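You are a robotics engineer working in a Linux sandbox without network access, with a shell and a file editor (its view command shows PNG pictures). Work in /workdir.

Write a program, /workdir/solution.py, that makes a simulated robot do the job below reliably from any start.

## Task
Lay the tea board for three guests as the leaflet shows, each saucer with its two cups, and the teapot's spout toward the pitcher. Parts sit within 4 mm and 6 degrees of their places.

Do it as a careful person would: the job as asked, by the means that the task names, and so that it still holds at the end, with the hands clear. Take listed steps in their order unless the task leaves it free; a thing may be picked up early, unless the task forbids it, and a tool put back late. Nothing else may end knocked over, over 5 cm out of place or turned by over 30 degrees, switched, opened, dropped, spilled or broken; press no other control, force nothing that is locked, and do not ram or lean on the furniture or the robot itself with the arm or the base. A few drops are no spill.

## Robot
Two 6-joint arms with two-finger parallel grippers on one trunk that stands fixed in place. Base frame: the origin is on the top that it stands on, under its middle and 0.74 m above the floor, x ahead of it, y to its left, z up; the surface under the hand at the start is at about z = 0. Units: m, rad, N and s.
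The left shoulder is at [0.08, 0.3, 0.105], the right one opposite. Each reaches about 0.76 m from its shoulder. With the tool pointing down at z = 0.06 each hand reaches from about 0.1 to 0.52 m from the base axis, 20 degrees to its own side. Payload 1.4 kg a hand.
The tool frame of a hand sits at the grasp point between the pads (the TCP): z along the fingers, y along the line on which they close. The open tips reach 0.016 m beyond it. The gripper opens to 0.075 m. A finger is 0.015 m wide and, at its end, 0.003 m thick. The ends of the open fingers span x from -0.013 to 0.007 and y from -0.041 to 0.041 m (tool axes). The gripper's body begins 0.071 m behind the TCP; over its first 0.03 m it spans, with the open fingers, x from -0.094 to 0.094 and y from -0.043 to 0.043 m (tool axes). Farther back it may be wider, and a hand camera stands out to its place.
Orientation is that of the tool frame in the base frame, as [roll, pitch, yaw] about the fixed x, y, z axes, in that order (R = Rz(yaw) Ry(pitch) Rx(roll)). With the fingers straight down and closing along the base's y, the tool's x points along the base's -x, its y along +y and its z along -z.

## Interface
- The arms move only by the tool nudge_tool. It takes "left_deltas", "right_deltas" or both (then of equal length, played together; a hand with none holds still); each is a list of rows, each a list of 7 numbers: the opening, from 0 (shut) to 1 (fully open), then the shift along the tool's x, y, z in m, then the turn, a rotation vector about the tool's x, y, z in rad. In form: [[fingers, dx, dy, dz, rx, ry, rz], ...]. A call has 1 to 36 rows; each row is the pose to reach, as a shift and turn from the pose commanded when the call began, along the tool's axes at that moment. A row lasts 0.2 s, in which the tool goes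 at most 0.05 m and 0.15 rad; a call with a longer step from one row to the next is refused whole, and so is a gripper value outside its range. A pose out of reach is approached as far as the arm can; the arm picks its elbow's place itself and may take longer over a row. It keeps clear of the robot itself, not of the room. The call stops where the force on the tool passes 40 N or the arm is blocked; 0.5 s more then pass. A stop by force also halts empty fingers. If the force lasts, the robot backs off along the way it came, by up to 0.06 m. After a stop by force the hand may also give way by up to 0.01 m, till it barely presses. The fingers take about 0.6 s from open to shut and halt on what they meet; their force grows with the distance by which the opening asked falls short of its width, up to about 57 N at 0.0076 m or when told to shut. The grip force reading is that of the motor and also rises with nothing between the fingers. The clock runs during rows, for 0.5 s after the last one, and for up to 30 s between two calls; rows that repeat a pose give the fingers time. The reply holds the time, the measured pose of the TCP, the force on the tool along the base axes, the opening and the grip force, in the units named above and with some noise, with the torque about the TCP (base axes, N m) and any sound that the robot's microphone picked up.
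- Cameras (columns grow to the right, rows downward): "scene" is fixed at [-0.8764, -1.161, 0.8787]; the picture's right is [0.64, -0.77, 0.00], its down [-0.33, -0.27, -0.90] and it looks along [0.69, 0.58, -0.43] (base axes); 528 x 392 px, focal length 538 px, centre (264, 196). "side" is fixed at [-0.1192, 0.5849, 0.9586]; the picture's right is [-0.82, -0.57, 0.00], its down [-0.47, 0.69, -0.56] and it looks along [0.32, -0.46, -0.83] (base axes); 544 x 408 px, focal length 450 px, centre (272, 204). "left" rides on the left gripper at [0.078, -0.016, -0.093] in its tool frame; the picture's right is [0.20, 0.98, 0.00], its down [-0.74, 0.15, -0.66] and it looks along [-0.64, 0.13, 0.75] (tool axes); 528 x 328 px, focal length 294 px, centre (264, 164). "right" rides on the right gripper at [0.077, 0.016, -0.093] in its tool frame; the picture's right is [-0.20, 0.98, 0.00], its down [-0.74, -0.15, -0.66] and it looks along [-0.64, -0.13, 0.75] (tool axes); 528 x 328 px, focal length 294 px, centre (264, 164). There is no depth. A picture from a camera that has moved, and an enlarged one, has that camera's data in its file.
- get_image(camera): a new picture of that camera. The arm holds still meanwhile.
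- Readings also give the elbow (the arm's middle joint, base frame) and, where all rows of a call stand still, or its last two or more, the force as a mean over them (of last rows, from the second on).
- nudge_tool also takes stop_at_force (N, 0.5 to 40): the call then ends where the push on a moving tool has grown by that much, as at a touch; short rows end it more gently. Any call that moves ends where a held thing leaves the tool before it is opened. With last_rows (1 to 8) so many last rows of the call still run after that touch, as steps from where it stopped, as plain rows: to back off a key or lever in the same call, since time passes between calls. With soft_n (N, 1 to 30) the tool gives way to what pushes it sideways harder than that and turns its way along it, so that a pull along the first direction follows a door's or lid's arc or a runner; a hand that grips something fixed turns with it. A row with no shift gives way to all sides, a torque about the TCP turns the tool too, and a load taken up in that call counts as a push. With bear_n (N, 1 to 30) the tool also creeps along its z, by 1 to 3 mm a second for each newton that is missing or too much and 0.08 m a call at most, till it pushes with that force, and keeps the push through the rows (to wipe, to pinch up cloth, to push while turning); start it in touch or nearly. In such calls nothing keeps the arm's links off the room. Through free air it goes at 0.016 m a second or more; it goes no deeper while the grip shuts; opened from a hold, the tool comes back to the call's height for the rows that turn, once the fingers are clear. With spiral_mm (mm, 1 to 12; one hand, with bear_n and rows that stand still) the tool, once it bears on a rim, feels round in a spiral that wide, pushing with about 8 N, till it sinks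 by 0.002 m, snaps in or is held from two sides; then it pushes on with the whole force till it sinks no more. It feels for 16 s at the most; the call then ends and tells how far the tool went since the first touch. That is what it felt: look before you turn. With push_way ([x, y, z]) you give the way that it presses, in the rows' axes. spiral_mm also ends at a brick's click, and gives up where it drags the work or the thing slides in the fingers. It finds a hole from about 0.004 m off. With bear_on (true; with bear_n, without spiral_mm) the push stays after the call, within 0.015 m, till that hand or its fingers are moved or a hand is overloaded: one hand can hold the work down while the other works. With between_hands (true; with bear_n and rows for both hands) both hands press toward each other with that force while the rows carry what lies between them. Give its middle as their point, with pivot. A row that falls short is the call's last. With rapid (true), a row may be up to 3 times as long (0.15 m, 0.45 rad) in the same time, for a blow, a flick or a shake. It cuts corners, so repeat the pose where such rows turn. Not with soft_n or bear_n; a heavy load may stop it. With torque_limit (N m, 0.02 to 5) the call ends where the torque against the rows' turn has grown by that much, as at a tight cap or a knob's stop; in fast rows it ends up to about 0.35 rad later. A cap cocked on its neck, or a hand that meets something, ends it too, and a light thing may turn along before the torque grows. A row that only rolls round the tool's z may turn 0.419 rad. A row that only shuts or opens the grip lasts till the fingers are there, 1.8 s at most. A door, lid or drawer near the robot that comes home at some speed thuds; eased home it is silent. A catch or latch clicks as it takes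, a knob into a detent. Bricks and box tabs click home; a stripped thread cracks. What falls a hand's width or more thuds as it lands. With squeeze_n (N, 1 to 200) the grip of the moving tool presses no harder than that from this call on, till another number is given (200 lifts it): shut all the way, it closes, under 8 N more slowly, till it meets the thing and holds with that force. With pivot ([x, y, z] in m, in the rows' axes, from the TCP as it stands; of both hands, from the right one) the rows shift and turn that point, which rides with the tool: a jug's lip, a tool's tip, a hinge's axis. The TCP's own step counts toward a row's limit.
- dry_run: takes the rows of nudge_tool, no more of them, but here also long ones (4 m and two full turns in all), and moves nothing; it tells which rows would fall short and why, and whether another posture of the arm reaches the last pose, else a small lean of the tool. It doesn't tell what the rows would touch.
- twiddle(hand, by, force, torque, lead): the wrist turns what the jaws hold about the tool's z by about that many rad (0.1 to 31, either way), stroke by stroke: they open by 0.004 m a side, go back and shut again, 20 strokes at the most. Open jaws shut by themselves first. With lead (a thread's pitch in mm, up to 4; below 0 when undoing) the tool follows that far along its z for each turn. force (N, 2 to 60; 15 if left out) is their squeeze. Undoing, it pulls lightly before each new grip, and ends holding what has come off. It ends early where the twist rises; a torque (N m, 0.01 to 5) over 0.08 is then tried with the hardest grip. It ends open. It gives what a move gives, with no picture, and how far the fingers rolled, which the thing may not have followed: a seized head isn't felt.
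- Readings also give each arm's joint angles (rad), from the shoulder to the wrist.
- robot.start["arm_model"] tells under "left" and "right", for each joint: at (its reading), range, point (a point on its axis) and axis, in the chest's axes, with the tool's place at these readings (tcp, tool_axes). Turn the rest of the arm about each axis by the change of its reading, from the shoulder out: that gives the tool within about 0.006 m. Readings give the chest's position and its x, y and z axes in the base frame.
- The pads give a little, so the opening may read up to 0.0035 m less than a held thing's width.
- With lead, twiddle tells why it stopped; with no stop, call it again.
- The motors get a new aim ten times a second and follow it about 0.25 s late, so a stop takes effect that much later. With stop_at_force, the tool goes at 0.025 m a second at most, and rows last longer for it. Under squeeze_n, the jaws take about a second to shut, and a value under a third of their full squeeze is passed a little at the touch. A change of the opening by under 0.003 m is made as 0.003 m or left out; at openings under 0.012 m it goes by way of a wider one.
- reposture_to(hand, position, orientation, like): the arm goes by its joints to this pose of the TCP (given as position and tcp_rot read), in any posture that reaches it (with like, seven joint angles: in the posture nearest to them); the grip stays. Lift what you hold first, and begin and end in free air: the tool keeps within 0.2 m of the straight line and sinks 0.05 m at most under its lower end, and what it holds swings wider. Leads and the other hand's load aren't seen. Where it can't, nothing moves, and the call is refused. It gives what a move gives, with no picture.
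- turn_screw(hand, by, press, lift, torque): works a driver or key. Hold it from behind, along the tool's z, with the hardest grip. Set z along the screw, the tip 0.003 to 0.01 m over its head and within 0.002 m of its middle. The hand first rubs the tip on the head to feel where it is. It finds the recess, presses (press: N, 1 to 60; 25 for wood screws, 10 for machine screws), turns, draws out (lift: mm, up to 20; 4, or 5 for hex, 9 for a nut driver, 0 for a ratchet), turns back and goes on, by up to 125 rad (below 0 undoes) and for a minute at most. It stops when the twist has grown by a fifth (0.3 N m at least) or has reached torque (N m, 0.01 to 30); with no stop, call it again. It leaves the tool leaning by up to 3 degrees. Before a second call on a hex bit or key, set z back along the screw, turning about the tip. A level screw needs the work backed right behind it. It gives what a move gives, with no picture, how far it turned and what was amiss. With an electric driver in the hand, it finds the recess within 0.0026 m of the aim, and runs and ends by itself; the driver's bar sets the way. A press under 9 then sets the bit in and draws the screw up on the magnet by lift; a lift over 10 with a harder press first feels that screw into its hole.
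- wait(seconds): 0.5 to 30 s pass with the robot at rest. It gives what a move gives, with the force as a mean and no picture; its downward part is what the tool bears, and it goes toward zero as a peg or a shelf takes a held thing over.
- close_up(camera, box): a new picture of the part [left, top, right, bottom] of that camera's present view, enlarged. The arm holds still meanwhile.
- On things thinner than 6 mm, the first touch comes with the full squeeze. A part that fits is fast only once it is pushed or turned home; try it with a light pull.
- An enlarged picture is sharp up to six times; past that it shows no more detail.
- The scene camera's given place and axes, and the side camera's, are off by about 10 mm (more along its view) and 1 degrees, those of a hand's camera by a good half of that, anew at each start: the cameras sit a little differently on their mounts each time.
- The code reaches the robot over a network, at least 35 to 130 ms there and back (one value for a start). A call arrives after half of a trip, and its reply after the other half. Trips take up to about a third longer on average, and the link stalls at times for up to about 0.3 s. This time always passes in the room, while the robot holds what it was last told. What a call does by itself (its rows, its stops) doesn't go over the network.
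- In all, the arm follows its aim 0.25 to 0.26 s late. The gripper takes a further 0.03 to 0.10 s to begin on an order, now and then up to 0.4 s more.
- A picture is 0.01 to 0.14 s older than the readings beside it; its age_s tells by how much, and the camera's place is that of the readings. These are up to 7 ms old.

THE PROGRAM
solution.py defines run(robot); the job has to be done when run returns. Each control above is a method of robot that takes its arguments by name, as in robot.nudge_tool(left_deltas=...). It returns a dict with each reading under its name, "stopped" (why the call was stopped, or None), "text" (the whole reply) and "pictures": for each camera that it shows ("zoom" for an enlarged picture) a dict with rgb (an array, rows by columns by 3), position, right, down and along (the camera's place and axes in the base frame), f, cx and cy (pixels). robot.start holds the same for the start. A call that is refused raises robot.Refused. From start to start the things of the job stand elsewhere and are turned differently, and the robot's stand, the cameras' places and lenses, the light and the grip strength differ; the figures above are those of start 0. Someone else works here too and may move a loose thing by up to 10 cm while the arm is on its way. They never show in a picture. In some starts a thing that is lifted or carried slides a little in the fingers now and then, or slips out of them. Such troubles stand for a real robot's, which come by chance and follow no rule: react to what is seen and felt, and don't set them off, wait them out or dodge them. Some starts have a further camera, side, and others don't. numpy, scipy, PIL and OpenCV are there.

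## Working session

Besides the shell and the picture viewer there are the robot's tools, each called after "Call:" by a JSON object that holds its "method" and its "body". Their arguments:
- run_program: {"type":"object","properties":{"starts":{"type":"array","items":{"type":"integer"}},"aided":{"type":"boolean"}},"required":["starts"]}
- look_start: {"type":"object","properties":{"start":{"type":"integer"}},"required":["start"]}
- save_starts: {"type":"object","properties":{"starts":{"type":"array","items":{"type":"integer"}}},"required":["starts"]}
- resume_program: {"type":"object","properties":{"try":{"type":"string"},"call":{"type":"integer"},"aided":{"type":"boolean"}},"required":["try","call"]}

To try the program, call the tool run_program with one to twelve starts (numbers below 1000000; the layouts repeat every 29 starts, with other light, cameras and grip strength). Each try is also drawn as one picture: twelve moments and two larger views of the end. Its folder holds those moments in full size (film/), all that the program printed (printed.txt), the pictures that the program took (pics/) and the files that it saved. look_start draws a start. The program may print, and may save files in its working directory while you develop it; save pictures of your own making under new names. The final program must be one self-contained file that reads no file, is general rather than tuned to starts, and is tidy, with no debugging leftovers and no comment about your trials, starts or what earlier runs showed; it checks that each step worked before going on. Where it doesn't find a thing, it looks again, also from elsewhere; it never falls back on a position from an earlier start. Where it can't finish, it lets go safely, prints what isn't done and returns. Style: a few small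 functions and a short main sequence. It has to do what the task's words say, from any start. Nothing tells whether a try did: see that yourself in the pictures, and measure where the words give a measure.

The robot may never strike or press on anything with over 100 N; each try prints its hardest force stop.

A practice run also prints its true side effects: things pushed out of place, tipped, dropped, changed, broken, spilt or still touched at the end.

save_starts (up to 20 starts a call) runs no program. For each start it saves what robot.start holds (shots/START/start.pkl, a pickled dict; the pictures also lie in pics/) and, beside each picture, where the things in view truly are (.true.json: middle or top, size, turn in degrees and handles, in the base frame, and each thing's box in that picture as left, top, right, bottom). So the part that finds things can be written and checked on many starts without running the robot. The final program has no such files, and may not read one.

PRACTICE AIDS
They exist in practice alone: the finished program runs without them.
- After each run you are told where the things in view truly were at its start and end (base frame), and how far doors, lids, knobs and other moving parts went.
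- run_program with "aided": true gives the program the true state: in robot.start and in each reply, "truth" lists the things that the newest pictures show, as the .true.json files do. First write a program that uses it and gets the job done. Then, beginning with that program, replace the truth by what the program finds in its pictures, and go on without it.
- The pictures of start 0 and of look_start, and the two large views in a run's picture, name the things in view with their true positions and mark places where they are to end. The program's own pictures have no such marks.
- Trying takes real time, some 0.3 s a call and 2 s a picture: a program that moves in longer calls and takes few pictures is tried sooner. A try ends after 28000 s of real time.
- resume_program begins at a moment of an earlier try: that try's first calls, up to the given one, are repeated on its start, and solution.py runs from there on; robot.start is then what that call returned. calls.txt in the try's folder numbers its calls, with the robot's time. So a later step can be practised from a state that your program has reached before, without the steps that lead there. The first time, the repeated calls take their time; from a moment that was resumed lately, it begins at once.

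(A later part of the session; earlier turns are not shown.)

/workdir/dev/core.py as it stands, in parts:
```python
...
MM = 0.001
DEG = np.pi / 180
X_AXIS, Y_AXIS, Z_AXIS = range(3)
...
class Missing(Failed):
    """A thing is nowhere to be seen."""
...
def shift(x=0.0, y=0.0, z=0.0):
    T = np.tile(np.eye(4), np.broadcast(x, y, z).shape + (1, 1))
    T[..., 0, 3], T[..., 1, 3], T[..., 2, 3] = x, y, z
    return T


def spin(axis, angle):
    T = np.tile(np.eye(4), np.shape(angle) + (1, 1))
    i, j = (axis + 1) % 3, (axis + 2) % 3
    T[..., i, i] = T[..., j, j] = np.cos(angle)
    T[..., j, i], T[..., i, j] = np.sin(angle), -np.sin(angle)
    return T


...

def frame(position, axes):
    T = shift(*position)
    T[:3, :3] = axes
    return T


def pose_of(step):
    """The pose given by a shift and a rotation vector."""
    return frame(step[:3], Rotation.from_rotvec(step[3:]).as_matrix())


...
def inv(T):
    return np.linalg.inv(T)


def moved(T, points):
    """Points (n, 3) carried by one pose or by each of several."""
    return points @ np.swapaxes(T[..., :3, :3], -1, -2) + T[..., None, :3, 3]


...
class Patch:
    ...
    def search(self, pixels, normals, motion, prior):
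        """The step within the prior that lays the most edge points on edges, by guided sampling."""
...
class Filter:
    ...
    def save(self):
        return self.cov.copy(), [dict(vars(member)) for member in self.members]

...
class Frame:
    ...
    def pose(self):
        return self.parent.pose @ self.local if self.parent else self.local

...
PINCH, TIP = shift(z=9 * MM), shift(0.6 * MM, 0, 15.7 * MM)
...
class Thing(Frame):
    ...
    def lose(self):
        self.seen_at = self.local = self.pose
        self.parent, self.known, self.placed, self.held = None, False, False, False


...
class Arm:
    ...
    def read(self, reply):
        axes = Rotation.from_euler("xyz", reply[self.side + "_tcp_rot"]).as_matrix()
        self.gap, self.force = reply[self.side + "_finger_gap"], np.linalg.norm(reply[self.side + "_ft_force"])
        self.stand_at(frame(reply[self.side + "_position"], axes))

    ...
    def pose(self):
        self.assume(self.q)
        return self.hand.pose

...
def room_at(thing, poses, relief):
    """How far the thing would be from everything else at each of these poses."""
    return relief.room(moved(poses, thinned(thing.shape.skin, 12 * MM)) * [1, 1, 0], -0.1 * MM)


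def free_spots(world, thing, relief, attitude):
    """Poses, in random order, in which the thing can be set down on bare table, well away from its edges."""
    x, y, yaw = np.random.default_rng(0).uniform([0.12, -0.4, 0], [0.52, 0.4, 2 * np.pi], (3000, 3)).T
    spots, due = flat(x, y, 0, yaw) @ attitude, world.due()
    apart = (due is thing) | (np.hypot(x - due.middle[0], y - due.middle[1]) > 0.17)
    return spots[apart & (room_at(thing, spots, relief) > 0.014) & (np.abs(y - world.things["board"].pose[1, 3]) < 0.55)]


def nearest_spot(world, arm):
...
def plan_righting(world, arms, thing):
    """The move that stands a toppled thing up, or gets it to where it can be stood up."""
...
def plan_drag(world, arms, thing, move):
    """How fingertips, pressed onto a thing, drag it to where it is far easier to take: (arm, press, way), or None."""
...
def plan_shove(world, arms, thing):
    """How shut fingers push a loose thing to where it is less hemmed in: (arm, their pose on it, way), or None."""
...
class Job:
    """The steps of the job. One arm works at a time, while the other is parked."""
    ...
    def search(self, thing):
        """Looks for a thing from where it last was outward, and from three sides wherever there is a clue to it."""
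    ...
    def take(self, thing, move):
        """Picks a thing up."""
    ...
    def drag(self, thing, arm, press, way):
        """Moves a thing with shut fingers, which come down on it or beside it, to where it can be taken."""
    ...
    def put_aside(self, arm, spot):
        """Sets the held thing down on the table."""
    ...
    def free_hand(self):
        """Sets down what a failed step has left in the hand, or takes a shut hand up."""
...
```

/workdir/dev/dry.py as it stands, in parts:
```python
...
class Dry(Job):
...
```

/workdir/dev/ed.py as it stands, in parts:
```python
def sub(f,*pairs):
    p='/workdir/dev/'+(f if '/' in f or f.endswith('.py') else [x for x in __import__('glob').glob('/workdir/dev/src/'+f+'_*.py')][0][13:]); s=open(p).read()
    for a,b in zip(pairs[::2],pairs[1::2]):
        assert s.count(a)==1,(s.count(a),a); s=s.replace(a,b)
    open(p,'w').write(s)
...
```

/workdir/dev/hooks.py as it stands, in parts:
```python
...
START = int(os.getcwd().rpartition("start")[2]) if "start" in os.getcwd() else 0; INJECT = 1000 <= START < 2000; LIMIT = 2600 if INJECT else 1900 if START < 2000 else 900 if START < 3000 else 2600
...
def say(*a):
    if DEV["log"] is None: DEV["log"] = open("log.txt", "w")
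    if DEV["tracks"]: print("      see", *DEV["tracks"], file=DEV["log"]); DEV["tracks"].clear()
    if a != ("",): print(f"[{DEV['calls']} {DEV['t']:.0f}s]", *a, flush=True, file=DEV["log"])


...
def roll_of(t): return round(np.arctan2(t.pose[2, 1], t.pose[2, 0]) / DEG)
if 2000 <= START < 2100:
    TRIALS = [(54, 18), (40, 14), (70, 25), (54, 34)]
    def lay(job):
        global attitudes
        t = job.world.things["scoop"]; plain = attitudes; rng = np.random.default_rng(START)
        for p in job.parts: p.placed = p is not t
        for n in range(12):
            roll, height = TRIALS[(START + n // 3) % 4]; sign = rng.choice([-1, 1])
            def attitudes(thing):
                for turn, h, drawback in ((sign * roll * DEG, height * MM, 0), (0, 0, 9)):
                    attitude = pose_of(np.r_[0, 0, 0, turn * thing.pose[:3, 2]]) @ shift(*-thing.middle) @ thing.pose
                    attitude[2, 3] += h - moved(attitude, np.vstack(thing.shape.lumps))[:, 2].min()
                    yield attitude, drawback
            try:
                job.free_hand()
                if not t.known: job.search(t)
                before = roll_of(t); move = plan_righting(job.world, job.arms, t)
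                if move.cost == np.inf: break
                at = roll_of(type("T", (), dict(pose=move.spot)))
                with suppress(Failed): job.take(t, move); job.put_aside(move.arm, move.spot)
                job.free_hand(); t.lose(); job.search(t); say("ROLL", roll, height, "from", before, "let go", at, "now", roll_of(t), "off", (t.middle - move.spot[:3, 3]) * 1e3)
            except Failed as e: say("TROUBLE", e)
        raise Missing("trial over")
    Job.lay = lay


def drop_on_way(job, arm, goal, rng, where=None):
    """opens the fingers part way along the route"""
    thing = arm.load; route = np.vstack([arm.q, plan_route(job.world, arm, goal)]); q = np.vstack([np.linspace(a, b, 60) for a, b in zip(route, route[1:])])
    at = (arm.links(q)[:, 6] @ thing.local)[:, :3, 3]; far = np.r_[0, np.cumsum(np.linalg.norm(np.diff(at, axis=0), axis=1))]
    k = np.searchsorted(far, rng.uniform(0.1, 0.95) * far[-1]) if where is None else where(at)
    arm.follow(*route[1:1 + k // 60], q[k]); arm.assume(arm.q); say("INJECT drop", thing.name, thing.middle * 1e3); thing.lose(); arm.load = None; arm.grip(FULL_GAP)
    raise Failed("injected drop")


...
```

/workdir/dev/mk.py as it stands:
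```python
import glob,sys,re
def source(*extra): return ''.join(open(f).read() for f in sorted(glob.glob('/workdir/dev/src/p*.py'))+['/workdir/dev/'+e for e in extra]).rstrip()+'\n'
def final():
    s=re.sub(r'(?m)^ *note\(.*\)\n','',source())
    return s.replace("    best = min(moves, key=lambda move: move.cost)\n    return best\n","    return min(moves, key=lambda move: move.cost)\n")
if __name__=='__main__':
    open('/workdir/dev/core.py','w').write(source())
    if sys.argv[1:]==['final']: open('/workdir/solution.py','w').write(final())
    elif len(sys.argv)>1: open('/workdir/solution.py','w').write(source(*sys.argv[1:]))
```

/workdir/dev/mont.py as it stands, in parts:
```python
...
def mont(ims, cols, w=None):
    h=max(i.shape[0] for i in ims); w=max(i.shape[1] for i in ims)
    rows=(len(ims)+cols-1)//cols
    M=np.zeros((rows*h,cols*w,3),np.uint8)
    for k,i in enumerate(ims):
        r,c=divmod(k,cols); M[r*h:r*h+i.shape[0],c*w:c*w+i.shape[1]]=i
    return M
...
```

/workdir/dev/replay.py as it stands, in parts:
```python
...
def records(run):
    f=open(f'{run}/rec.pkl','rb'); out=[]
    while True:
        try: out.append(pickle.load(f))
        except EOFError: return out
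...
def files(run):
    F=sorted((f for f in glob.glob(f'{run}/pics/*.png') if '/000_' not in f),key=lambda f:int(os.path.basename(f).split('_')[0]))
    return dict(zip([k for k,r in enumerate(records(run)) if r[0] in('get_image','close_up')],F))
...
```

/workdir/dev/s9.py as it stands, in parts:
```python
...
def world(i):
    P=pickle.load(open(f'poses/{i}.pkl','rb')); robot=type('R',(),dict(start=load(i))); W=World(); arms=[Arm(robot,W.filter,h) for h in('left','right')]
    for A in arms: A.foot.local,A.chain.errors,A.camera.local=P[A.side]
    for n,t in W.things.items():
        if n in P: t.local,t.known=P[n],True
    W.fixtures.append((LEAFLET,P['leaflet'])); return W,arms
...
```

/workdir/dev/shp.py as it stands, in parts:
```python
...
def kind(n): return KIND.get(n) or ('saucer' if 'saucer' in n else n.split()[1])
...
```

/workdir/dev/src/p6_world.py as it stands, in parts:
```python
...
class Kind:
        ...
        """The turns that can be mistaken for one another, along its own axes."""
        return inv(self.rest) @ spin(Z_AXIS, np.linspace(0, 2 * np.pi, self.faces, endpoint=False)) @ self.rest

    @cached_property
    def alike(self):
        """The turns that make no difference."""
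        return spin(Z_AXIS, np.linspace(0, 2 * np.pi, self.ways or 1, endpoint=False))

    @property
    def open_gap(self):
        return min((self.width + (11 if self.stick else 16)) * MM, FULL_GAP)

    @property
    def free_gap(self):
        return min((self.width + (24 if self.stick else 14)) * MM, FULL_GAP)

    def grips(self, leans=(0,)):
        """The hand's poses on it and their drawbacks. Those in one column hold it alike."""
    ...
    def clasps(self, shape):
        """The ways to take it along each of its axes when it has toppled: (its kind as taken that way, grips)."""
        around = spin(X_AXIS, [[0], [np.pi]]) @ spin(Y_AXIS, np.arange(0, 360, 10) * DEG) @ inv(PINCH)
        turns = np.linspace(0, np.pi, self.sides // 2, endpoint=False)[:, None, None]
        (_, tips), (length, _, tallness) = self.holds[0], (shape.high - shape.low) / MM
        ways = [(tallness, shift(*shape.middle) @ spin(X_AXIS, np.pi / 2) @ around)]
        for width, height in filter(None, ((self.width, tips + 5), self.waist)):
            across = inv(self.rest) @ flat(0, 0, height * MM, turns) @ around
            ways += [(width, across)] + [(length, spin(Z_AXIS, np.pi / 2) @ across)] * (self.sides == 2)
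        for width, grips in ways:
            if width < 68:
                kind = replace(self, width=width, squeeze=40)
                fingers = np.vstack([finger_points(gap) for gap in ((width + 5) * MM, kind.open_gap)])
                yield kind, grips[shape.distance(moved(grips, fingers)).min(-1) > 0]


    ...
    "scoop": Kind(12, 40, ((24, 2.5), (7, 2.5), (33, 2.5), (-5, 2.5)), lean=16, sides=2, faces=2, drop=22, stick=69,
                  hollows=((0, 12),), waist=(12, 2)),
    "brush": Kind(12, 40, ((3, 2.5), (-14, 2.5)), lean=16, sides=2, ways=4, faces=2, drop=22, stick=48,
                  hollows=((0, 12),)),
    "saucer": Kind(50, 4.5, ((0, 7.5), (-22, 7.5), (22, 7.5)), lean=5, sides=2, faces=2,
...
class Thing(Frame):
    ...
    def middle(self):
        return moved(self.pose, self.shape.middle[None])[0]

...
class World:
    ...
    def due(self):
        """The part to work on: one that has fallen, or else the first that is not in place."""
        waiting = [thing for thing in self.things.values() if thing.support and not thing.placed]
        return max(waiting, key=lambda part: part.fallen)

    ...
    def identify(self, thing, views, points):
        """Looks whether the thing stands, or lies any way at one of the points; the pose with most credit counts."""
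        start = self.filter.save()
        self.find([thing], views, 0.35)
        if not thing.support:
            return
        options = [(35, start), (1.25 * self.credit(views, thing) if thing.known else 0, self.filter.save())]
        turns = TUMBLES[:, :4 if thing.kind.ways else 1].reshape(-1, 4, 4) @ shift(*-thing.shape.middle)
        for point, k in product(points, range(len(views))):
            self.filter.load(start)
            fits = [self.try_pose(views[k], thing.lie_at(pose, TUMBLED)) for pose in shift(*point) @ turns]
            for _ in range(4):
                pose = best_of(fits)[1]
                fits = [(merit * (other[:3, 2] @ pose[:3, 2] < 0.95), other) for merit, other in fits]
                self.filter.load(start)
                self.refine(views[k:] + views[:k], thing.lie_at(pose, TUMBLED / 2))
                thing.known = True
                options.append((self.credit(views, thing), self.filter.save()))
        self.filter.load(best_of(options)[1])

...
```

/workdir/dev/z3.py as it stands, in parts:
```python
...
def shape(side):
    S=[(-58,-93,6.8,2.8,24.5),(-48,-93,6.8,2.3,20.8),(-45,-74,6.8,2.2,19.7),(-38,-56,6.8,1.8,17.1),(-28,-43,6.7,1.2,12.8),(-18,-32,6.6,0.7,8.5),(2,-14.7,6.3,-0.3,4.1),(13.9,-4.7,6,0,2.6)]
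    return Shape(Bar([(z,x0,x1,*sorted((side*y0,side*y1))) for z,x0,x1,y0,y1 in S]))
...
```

View /workdir/dev/a.png

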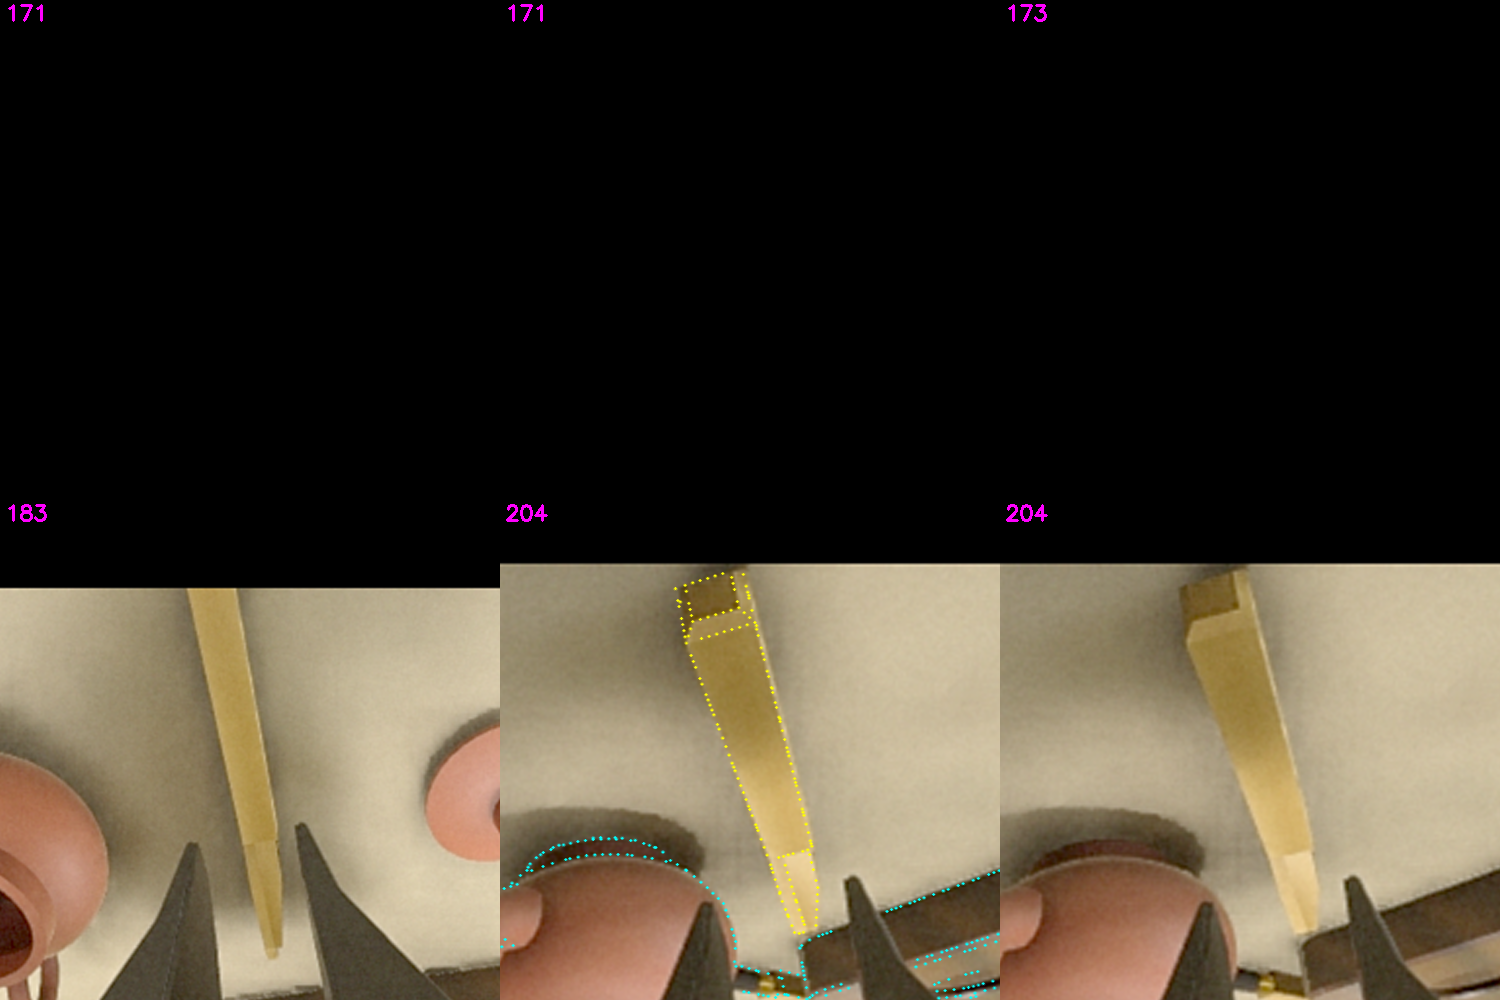

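```bash
cd /workdir/dev; export OMP_NUM_THREADS=1 OPENBLAS_NUM_THREADS=1; cp -r src src_ctx15a; sed -n 243,247p src/p6_world.py; python - <<'E'
from ed import *
sub('p8','''    apart = (due is thing) | (np.hypot(x - due.middle[0], y - due.middle[1]) > 0.17)
    return spots[apart & (room_at(thing, spots, relief) > 0.014) & (np.abs(y - world.things["board"].pose[1, 3]) < 0.55)]
''','''    apart = (due is thing) | (np.hypot(x - due.middle[0], y - due.middle[1]) > 0.17)
    inland = np.abs(y - world.things["board"].pose[1, 3]) < 0.55
    return spots[apart & inland & (room_at(thing, spots, relief) > 0.014)]
''')
sub('p6','''        for width, grips in ways:
            if width < 68:''','''        if self.stick:
            rolls = spin(Z_AXIS, np.arange(0, 360, 90)[:, None, None] * DEG)
            ways.append((self.width, rolls @ self.grips()[0]))
        for width, grips in ways:
            if width < 68:''')
sub('p6','hollows=((0, 12),), waist=(12, 2)),','hollows=((0, 12),)),')
sub('p6','''    @property
    def open_gap(self):''','''    def tells_apart(self, pose, other):
        """Whether two poses are clearly turned against each other, in a way that makes a difference."""
        axes = [0, 2] if self.ways else [2]
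        return (inv(pose) @ other @ self.alike)[:, axes, axes].min(1).max() < 0.95

    @property
    def open_gap(self):''')
sub('p6','merit * (other[:3, 2] @ pose[:3, 2] < 0.95), other)','merit * thing.kind.tells_apart(pose, other), other)')
E
cat dry3.py; ls t*.py | tr '\n' ' '; grep -n "searches.pkl" *.py
```

```text
TUMBLED = np.array([6 * MM, 6 * MM, 10 * MM, 0.25, 0.25, 0.25])
TUMBLES = np.array([[spin(Z_AXIS, yaw * DEG) @ spin(Y_AXIS, tilt * DEG) @ spin(Z_AXIS, roll * DEG)
                     for roll in (0, 90, 180, 270)]
                    for tilt in (0, 55, 90, 125, 180) for yaw in range(0, 360 if tilt % 180 else 90, 30)])
BLOCK_TOP = np.array([(-18, 0, 50), (0, 0, 50), (18, 0, 50)]) * MM
"""dry3.py part/parts | seeds... : the job's logic on simulated drops"""
from dry import *; from mkdrops import scene,settle; import pickle,glob,os
DROPS={k:v for f in glob.glob('drops_*.pkl') for k,v in pickle.load(open(f,'rb')).items()}
ang=lambda t:round(np.arccos(t.up[2].clip(-1,1))/DEG)
def perceive(W,t,pose):
    t.known=True; t.lie_at(pose,FALLEN); low=moved(pose,t.shape.skin)[:,2].min()
    if ang(t)<4 and low<3*MM: t.rest_at(pose,ON_TABLE)
    elif any(np.abs(step_of(inv(t.target)@pose@turn)*[1,1,2,.04,.04,.04*(t.kind.ways>0)]).max()<2*MM for turn in t.kind.alike): t.parent,t.local,t.fallen=t.support,t.seat,False
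class Dry3(Dry):
    def note(s,tag,*a):
        if tag=='trouble':
            s.out.append(f'!{str(a[0])[:11]}'); s.troubles=getattr(s,'troubles',0)+1
            if s.troubles>1: raise Missing('stuck')
    def search(s,t): perceive(s.world,t,settle(s.world,t,t.local)); s.out.append(f'[{ang(t)}]')
    def drag(s,t,A,p,way,*a):
        s.out.append(f"{'SHOVE' if t.fallen else 'DRAG'} {short(t.name)} {A.side[0]} {way[:3,3]*1e3}"); t.local=shift(*way[:3,3]*(1-.012*t.fallen/np.linalg.norm(way[:3,3])))@t.local; t.lose()
def case(seed):
    _,W,arms,t=scene(seed); perceive(W,t,DROPS[seed]); return W,arms,t
def finish(seed):
    W,arms,t=case(seed); where=(inv(W.things['board'].pose)@[*t.middle,1])[:3]*1e3; low=moved(t.pose,t.shape.skin)[:,2].min(); a=ang(t)
    if not t.fallen: return print('plain',seed,t.name,flush=True)
    t0=time.time(); job=Dry3(W,arms,routes=False,all=True); job.parts=job.parts[:job.parts.index(t)+1]; tag='ok'
    try: job.lay()
    except Failed as e: tag='FAIL'
    print(tag,seed,t.name,where,f'{a}deg low{low*1e3:.0f}',round(time.time()-t0),'s',*job.out[:14],flush=True)
if __name__=='__main__':
    if '/' in sys.argv[1]:
        k,n=map(int,sys.argv[1].split('/')); seeds=(list(map(int,sys.argv[2:])) or sorted(DROPS))[k::n]
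    else: seeds=map(int,sys.argv[1:])
    for seed in seeds: finish(seed)
t1.py t10.py t11.py t12.py t13.py t14.py t15.py t16.py t17.py t18.py t19.py t2.py t20.py t21.py t22.py t23.py t24.py t25.py t26.py t27.py t28.py t29.py t3.py t30.py t31.py t32.py t4.py t5.py t6.py t7.py t8.py t9.py tab.py top.py tr.py d6.py:6:        if not os.path.exists(run+'/searches.pkl'): continue
d6.py:8:        for s in pickles(run+'/searches.pkl'):
hooks.py:145:    if "searches" not in DEV: DEV["searches"] = open("searches.pkl", "wb")
t16.py:5:  if not os.path.exists(run+'/searches.pkl'): continue
t16.py:6:  s=list(pickles(run+'/searches.pkl'))[-1]; stub=Stub(run); job=restore(stub,s['state']); W=job.world
t21.py:5:  for s in pickles(run+'/searches.pkl'):
t4.py:3:run='/workdir/runs/033_start18'; s=next(iter(pickles(run+'/searches.pkl'))); stub=Stub(run); R=stub.R; job=restore(stub,s['state']); W=job.world; t=W.things['pan']
```

```bash
cd /workdir/dev; export OMP_NUM_THREADS=1 OPENBLAS_NUM_THREADS=1; cat d6.py; python mk.py; timeout 550 python d6.py 038_start2006 2>&1 | cut -c1-250 | tail -40
```

```text
"""identify on drop samples (k<29) and on the searches of runs"""
from dd import *
NAME = {'drip pan':'pan','bamboo grate':'grate','clay teapot':'teapot','teapot infuser':'infuser','clay lid':'lid','sharing pitcher':'pitcher','copper strainer':'strainer','tool block':'block','bamboo scoop':'scoop','pot brush':'brush'}
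def searches(pat):
    for run in sorted(glob.glob('/workdir/runs/'+pat)):
        if not os.path.exists(run+'/searches.pkl'): continue
        seen=set()
        for s in pickles(run+'/searches.pkl'):
            stub=Stub(run); R=stub.R; job=restore(stub,s['state']); t=job.world.things[s['name']]; V=[]; tr=None
            for k in range(s['call']+1,min(s['call']+10,len(R))):
                if R[k][0]=='close_up' or len(V)==3 or (R[k][0]=='nudge_tool' and 'squeeze_n' in R[k][1]): break
                if R[k][0]=='nudge_tool':
                    for a in job.arms:
                        if a.side+'_deltas' in R[k][1]: a.read(R[k][2])
                if R[k][0]=='get_image':
                    stub.k=k-1; V.append({a.side:a for a in job.arms}[R[k][1]['camera']].look()); tr=next((x for x in R[k][2].get('truth',[]) if NAME.get(x['name'],x['name'].replace('oblong ',''))==t.name),tr)
            key=(t.name,tr and tuple(np.round(tr['centre'],2)))
            if tr and key not in seen: seen.add(key); yield f"{run[-4:]}:{s['call']}",job,t,V,tr
def samples():
    for k in range(1,29):
        job,t,V,F,tr=sample(k); yield k,job,t,V,tr
def note(tag,*a):
    if tag=='fallen': L.append((round((a[1]-.4)*a[2]),('f' if a[0].fallen else 'S')+f'{np.arccos(a[0].up[2].clip(-1,1))/DEG:.0f}'))
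def cases():
    import itertools
    return itertools.chain(samples(),searches('03*'))
if __name__=='__main__':
  core.note=note
  part,parts=map(int,sys.argv[1].split('/')); only=sys.argv[2:]
  for n,(k,job,t,V,tr) in enumerate(cases()):
    if n%parts!=part or only and str(k) not in only: continue
    W=job.world; c=np.array(tr['centre']); t0=time.process_time(); L=[]
    if sum(v.contains(moved(v.room,c[None])).all() for v in V)<2 or c[2]<0: continue
    C=W.clues(t,V); near=[p for p in C if not is_apart(p,[c],0.08)]
    if near: W.identify(t,V,near)
    best={}
    for e,n in sorted(L,reverse=True): best.setdefault(n[0]+str(round(int(n[1:])/30)),f'{n}:{e}')
    tilt=np.arccos(t.pose[2,2].clip(-1,1))/DEG; err=np.linalg.norm(t.middle-c)*1e3
    good=t.known and err<16 and abs(tilt-tr['tilt'])<14
    print('ok ' if good else 'BAD',k,t.name,'truth',tr['tilt'],len(V),'clues',len(C),[np.round((p-c)*1e3).astype(int).tolist() for p in near],t.known and ('f' if t.fallen else 'S')+f'{tilt:.0f} {err:.0f}mm |',*list(best.values())[:3],f'{time.process_time()-t0:.0f}s',flush=True)
Traceback (most recent call last):
  File "/workdir/dev/d6.py", line 29, in <module>
    part,parts=map(int,sys.argv[1].split('/')); only=sys.argv[2:]
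    ^^^^^^^^^^
ValueError: invalid literal for int() with base 10: '038_start2006'
```

```bash
cd /workdir/dev; export OMP_NUM_THREADS=1 OPENBLAS_NUM_THREADS=1; nproc; sed -e "s/return itertools.chain(samples(),searches('03\*'))/return searches(os.environ.get('PAT','038_start2006'))/" -e "s/if tr and key not in seen:/if tr:/" d6.py > d7.py; (timeout 500 python d7.py 0/2 > o0.txt 2>&1 & timeout 500 python d7.py 1/2 > o1.txt 2>&1; wait); cat o0.txt o1.txt | cut -c1-220 | sort -t: -k2 -n
```

```text
1
BAD 2006:53 scoop truth 90 3 clues 3 [[-10, -6, 0], [12, 21, 2]] False f4:-7 f88:-53 f169:-92 22s
ok  2006:71 scoop truth 90 3 clues 3 [[-12, -8, 0], [-11, 32, 0]] S90 13mm | f2:81 S0:78 f176:-9 28s
ok  2006:88 scoop truth 90 3 clues 2 [[-12, -7, 0]] S90 13mm | S0:76 f2:74 f175:19 13s
BAD 2006:115 scoop truth 90 3 clues 2 [[-17, -16, 9]] S90 17mm | f3:215 S0:204 f176:193 17s
ok  2006:141 scoop truth 90 3 clues 1 [[-14, -5, 11]] S90 14mm | f2:187 S0:180 f178:167 17s
BAD 2006:164 scoop truth 87 3 clues 1 [[-17, -21, 0]] f86 20mm | f89:179 S0:92 f3:91 15s
BAD 2006:173 scoop truth 87 3 clues 4 [[-11, 31, 20], [-16, -36, 4]] S90 18mm | S0:37 f85:-17 f171:-142 30s
BAD 2006:195 scoop truth 87 3 clues 1 [[-17, -11, 3]] f84 16mm | f88:124 S0:55 f149:-375 14s
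BAD 2006:204 scoop truth 87 3 clues 1 [[-18, -13, 5]] False f76:20 S0:1 f8:-42 14s
BAD 2006:223 scoop truth 87 3 clues 1 [[-19, -18, 4]] f88 18mm | f89:97 S0:30 f10:-15 13s
BAD 2006:245 scoop truth 90 3 clues 3 [[-44, 3, 20], [19, -15, 7], [-14, -7, -1]] f90 17mm | f180:181 f2:155 S0:142 46s
BAD 2006:268 scoop truth 90 3 clues 1 [[-18, -9, 21]] f90 17mm | f178:184 f5:137 S0:114 17s
```

```bash
cd /workdir/dev; export OMP_NUM_THREADS=1 OPENBLAS_NUM_THREADS=1; cat > t33.py <<'E'
from ov import *
run='/workdir/runs/'+sys.argv[1]; R=records(run); F=files(run); ims=[]
for a in sys.argv[2:]:
    n=0
    for c in range(int(a)+1,int(a)+14):
        if c<len(R) and R[c][0]=='get_image' and n<3:
            tr=next((x for x in R[c][2].get('truth',[]) if 'scoop' in x['name']),None); n+=1
            im=np.array(Image.open(F[c]))[...,:3]; b=tr and tr.get('box') or tr and list(tr.get('boxes',{}).values())[0]
            if b is None: print(tr); b=[164,64,364,264]
            if isinstance(b,dict): b=list(b.values())[0]
            cx,cy=(b[0]+b[2])/2,(b[1]+b[3])/2; w=max(b[2]-b[0],b[3]-b[1])+20; s=380/w
            g=((im/max(np.percentile(im,99),60)).clip(0,1)**0.8*255).astype('u1')
            im=cv2.warpAffine(g,np.array([[s,0,-(cx-w/2)*s],[0,s,-(cy-w/2)*s]]),(380,380),flags=cv2.INTER_CUBIC); cv2.putText(im,str(c),(5,20),0,.7,(255,0,255),2); ims.append(im)
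Image.fromarray(mont(ims,3)).save('a.png')
E
python t33.py 038_start2006 115 245 268 | cut -c1-300 | head -3
```

```text
Traceback (most recent call last):
  File "/workdir/dev/t33.py", line 8, in <module>
    im=np.array(Image.open(F[c]))[...,:3]; b=tr and tr.get('box') or tr and list(tr.get('boxes',{}).values())[0]
                                                                            ~~~~~~~~~~~~~~~~~~~~~~~~~~~~~~~~~^^^
IndexError: list index out of range
```

View /workdir/dev/a.png

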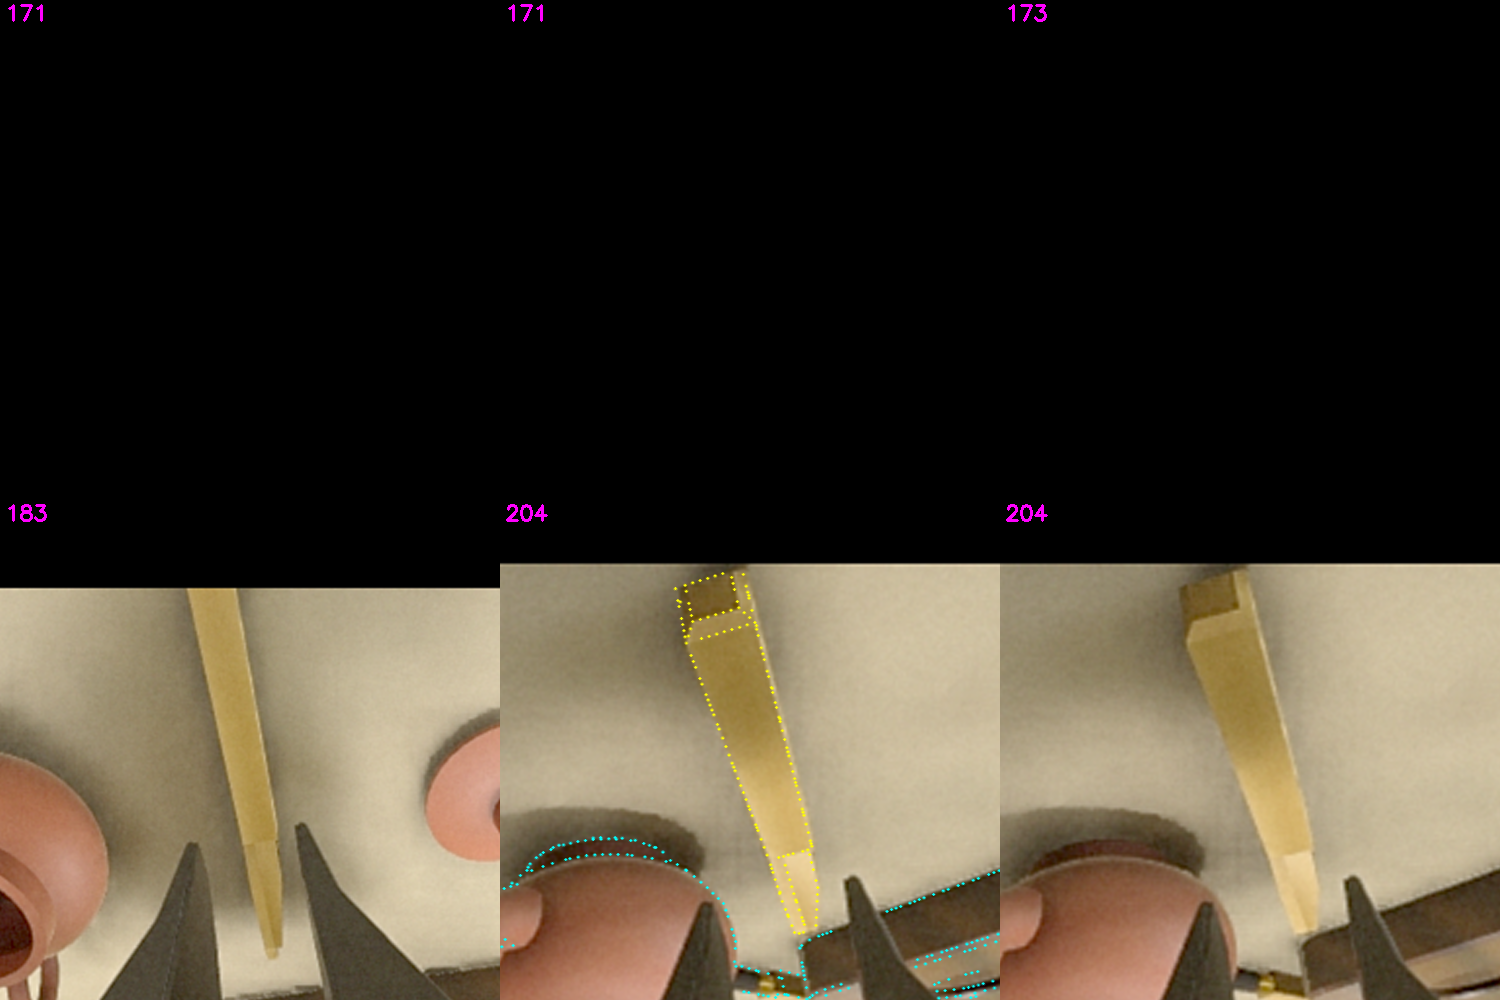

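```bash
cd /workdir/dev; export OMP_NUM_THREADS=1 OPENBLAS_NUM_THREADS=1; cat > t33.py <<'E'
from ov import *
run='/workdir/runs/'+sys.argv[1]; R=records(run); F=files(run); ims=[]
for a in sys.argv[2:]:
    n=0
    for c in range(int(a)+1,int(a)+14):
        if c<len(R) and R[c][0]=='get_image' and n<3:
            tr=next((x for x in R[c][2].get('truth',[]) if 'scoop' in x['name']),None); n+=1
            p=next(iter(R[c][2]['pictures'].values())); im=np.array(Image.open(F[c]))[...,:3]; cx,cy=264,164
            if tr:
                d=np.array(tr['centre'])-p['position']; cx,cy=[p[k]+p['f']*(d@p[a])/(d@p['along']) for k,a in(('cx','right'),('cy','down'))]
            w=190; s=340/w
            g=((im/max(np.percentile(im,99),60)).clip(0,1)**0.9*255).astype('u1')
            im=cv2.warpAffine(g,np.array([[s,0,-(cx-w/2)*s],[0,s,-(cy-w/2)*s]]),(340,340),flags=cv2.INTER_CUBIC); cv2.putText(im,str(c),(5,20),0,.7,(255,0,255),2); ims.append(im)
Image.fromarray(mont(ims,3)).save('a.png')
E
python t33.py 038_start2006 115 245 268 | cut -c1-300 | head -3
```

```text
(no output)
```

View /workdir/dev/a.png

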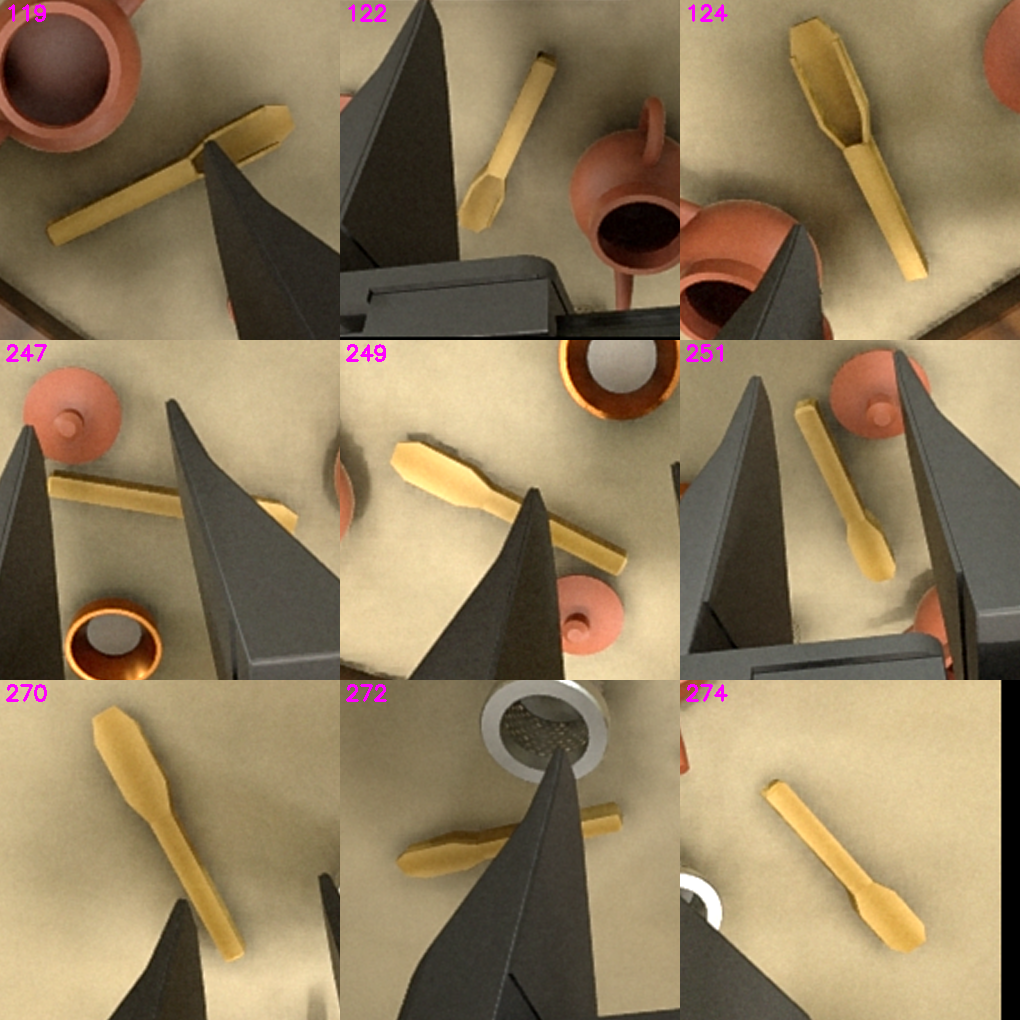

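```bash
cd /workdir/dev; export OMP_NUM_THREADS=1 OPENBLAS_NUM_THREADS=1; python - <<'E'
s=open('hooks.py').read()
a=s.index('if 2000 <= START < 2100:'); b=s.index('def drop_on_way')
s=s[:a]+'''if 2000 <= START < 2100:
    LIMIT = 1100; TRIALS = [(30, 8), (42, 9), (40, 15), (54, 16), (40, 25), (54, 26)]
    def lay(job):
        global attitudes
        t = job.world.things["scoop"]; rng = np.random.default_rng(START); n = START
        for p in job.parts: p.placed = p is not t
        while True:
            roll, height = TRIALS[n % len(TRIALS)]; sign = rng.choice([-1, 1])
            def attitudes(thing):
                for turn, h, drawback in ((sign * roll * DEG, height * MM, 0), (0, 0, 9)):
                    attitude = pose_of(np.r_[0, 0, 0, turn * thing.pose[:3, 2]]) @ shift(*-thing.middle) @ thing.pose
                    attitude[2, 3] += h - moved(attitude, np.vstack(thing.shape.lumps))[:, 2].min()
                    yield attitude, drawback
            try:
                job.free_hand()
                if not t.known: job.search(t)
                before = roll_of(t); move = plan_righting(job.world, job.arms, t)
                if move.cost == np.inf:
                    if drag := plan_drag(job.world, job.arms, t, move) or plan_shove(job.world, job.arms, t): job.drag(t, *drag); continue
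                    break
                at = roll_of(type("T", (), dict(pose=move.spot))); job.take(t, move); slide = (move.pick @ PINCH)[2, 3]
                try: job.put_aside(move.arm, move.spot)
                except Failed as e: say("TROUBLE", e)
                valid = not t.held; job.free_hand(); t.lose(); job.search(t); lean = (at - before + 180) % 360 - 180; n += 1
                for arm in job.arms: arm.tried.clear()
                say("ROLL", roll, height, "lean", lean, "from", before, "now", roll_of(t), "net", round(((roll_of(t) - before + 180) % 360 - 180) / 90) * np.sign(lean), "grip", round(slide * 1e3), "tilt", round(np.arcsin(move.pick[2, 2]) / DEG), "off", (t.middle - move.spot[:3, 3] - move.spot[:3, :3] @ t.shape.middle) * 1e3, "" if valid else "INVALID")
            except Missing: raise
            except Failed as e: say("TROUBLE", e)
        raise Missing("trial over")
    Job.lay = lay


'''+s[b:]
open('hooks.py','w').write(s)
E
python mk.py hooks.py; cat > t34.py <<'E'
from dry import *
import core
for seed in range(29):
    W,arms=layout(seed) if 'layout' in globals() else (None,None)
    break
print([n for n in globals() if not n.startswith('_') and n not in vars(core)])
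E
python t34.py 2>&1 | tail -3; sed -n 1,30p dry.py | cut -c1-200
```

```text
['sys', 'time', 'core', 's9', 'short', 'tilt', 'Dry', 'seed', 'W', 'arms']
"""dry.py layouts... : the job's logic and routes without a robot"""
import sys,time,core; from core import *; import s9
np.set_printoptions(precision=0,suppress=True,linewidth=190)
short=lambda n:"".join(w[0] for w in n.split()) if " " in n else n
tilt=lambda G:round(np.arctan2(-G[2,0],-G[2,2])/DEG)
class Dry(Job):
    def __init__(s,W,arms,routes=True,all=False):
        s.world,s.arms,s.busy,s.cameras,s.out,s.routes,s.all,s.n=W,arms,None,[],[],routes,all,0; s.board,*s.parts=W.things.values(); core.note=s.note
        for A in arms: A.q=mirrored(A,PARK); A.gap=.075; A.load=None; A.follow=lambda *p,A=A:setattr(A,'q',p[-1])
    def note(s,tag,*a):
        if tag=='route':
            level=max(len(list(a[2](*leg))) for leg in zip(a[1],a[1][1:]))
            if level>2: s.out.append(f'tight{level}')
        if tag=='trouble': s.out.append(f'!{a[0]}'); raise Missing('stuck')
    def travel(s,arm,q):
        if s.routes: Job.travel(s,arm,q)
    def search(s,t):
        if t.seen_at is None: raise Missing(t.name)
        a=np.arccos(t.up[2].clip(-1,1))/DEG
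        if t.name=='teapot':
            to=0 if a<36 else 51 if a<85 else 113 if a<140 else 180; u=t.pose[2,:3]; roll=np.arctan2(u[1],u[0]); roll=np.clip(abs(roll),1.1,2.0)*np.sign(roll)
            T=spin(Y_AXIS,-to*DEG)@spin(Z_AXIS,-roll); T=spin(Z_AXIS,np.arctan2(*t.up[1::-1])+np.pi)@T; t.local=shift(*t.pose[:2,3],-moved(T,t.shape.skin)[:,2].min())@T; s.out.append(f'[{a:.0f}>{to}]'
        elif t.name.split()[-1] in('saucer','grate','pan','strainer') and a>25:
            to=0 if a<60 else 90 if a<110 and t.name!='strainer' else 180; s.out.append(f'[{a:.0f}>{to}]')
            T=pose_of(np.r_[0,0,0,unit(np.cross(t.up,[0,0,1]))*(a-to)*DEG])@shift(*-t.middle)@t.pose; t.local=shift(*t.middle[:2],-moved(T,t.shape.skin)[:,2].min())@T
        elif t.kind.stick and a>25:
            to=0 if a<45 else 90 if a<135 else 180; s.out.append(f'[{a:.0f}>{to}]'); T=pose_of(np.r_[0,0,0,unit(np.cross(t.up,[0,0,1]))*(a-to)*DEG])@shift(*-t.middle)@t.pose; t.local=shift(*t.middle[:
        elif 100<a<125 and not t.kind.stick or t.name in('lid','strainer') and 25<a<80:
            T=pose_of(np.r_[0,0,0,unit(np.cross(t.up,[0,0,1]))*(a-(0 if t.name in('lid','strainer') else 63 if 'tasting' in t.name else 90))*DEG])@shift(*-t.middle)@t.pose; t.local=shift(*t.middle[:2]
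        t.known=True; t.lie_at(t.local,FALLEN) if t.toppled else t.rest_at(t.local,ON_TABLE)
```

```bash
cd /workdir/dev; export OMP_NUM_THREADS=1 OPENBLAS_NUM_THREADS=1; tail -8 dry.py | cut -c1-220; cat > t34.py <<'E'
from dry import *
for seed in range(2000,2012):
    W,arms=s9.truth_world(seed%29) if hasattr(s9,'truth_world') else s9.world(seed%29); job=Dry(W,arms); t=W.things['scoop']; out=[]
    for p in job.parts: p.placed=p is not t
    for roll,height in [(30,8),(42,9),(54,16)]:
        def attitudes(thing):
            for turn, h, drawback in ((roll * DEG, height * MM, 0), (0, 0, 9)):
                attitude = pose_of(np.r_[0, 0, 0, turn * thing.pose[:3, 2]]) @ shift(*-thing.middle) @ thing.pose
                attitude[2, 3] += h - moved(attitude, np.vstack(thing.shape.lumps))[:, 2].min()
                yield attitude, drawback
        core.attitudes=attitudes; t0=time.time(); m=core.plan_righting(W,arms,t); out.append(f'{m.cost:.1f}/{time.time()-t0:.0f}s')
    print(seed,*out,flush=True)
E
timeout 400 python t34.py 2>&1 | tail -13
```

```text
if __name__=='__main__':
    for i in map(int,sys.argv[1:]):
        W,arms=s9.world(i); t0=time.time(); job=Dry(W,arms,all=len(sys.argv)==2)
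        for t in job.parts:
            if not t.known: t.known=t.placed=True; t.parent,t.local=t.support,t.seat; job.out.append('?'+t.name)
        try: job.lay()
        except Failed as e: job.out.append(f'FAILED {e}')
        print(i,round(time.time()-t0),'s',job.n,*job.out,'| views',[len(list(lookouts(W,arms,p))) for p in moved(job.board.pose,np.array([[0,.09,.04],[0,-.09,.04]]))],flush=True)
2000 0.8/1s 1.1/1s 1.2/1s
2001 0.7/1s 0.8/1s 1.0/1s
2002 0.8/1s 0.9/1s 1.0/1s
2003 1.0/1s 1.0/1s 1.1/1s
2004 0.6/2s 0.8/1s 0.9/2s
2005 0.7/1s 0.8/1s 0.9/1s
2006 0.7/1s 0.9/1s 1.1/1s
2007 0.6/1s 0.7/1s 0.8/1s
2008 0.8/1s 0.9/1s 1.0/1s
2009 0.7/1s 0.8/1s 0.9/1s
2010 inf/1s inf/1s inf/1s
2011 0.8/1s 1.0/1s 1.2/1s
```

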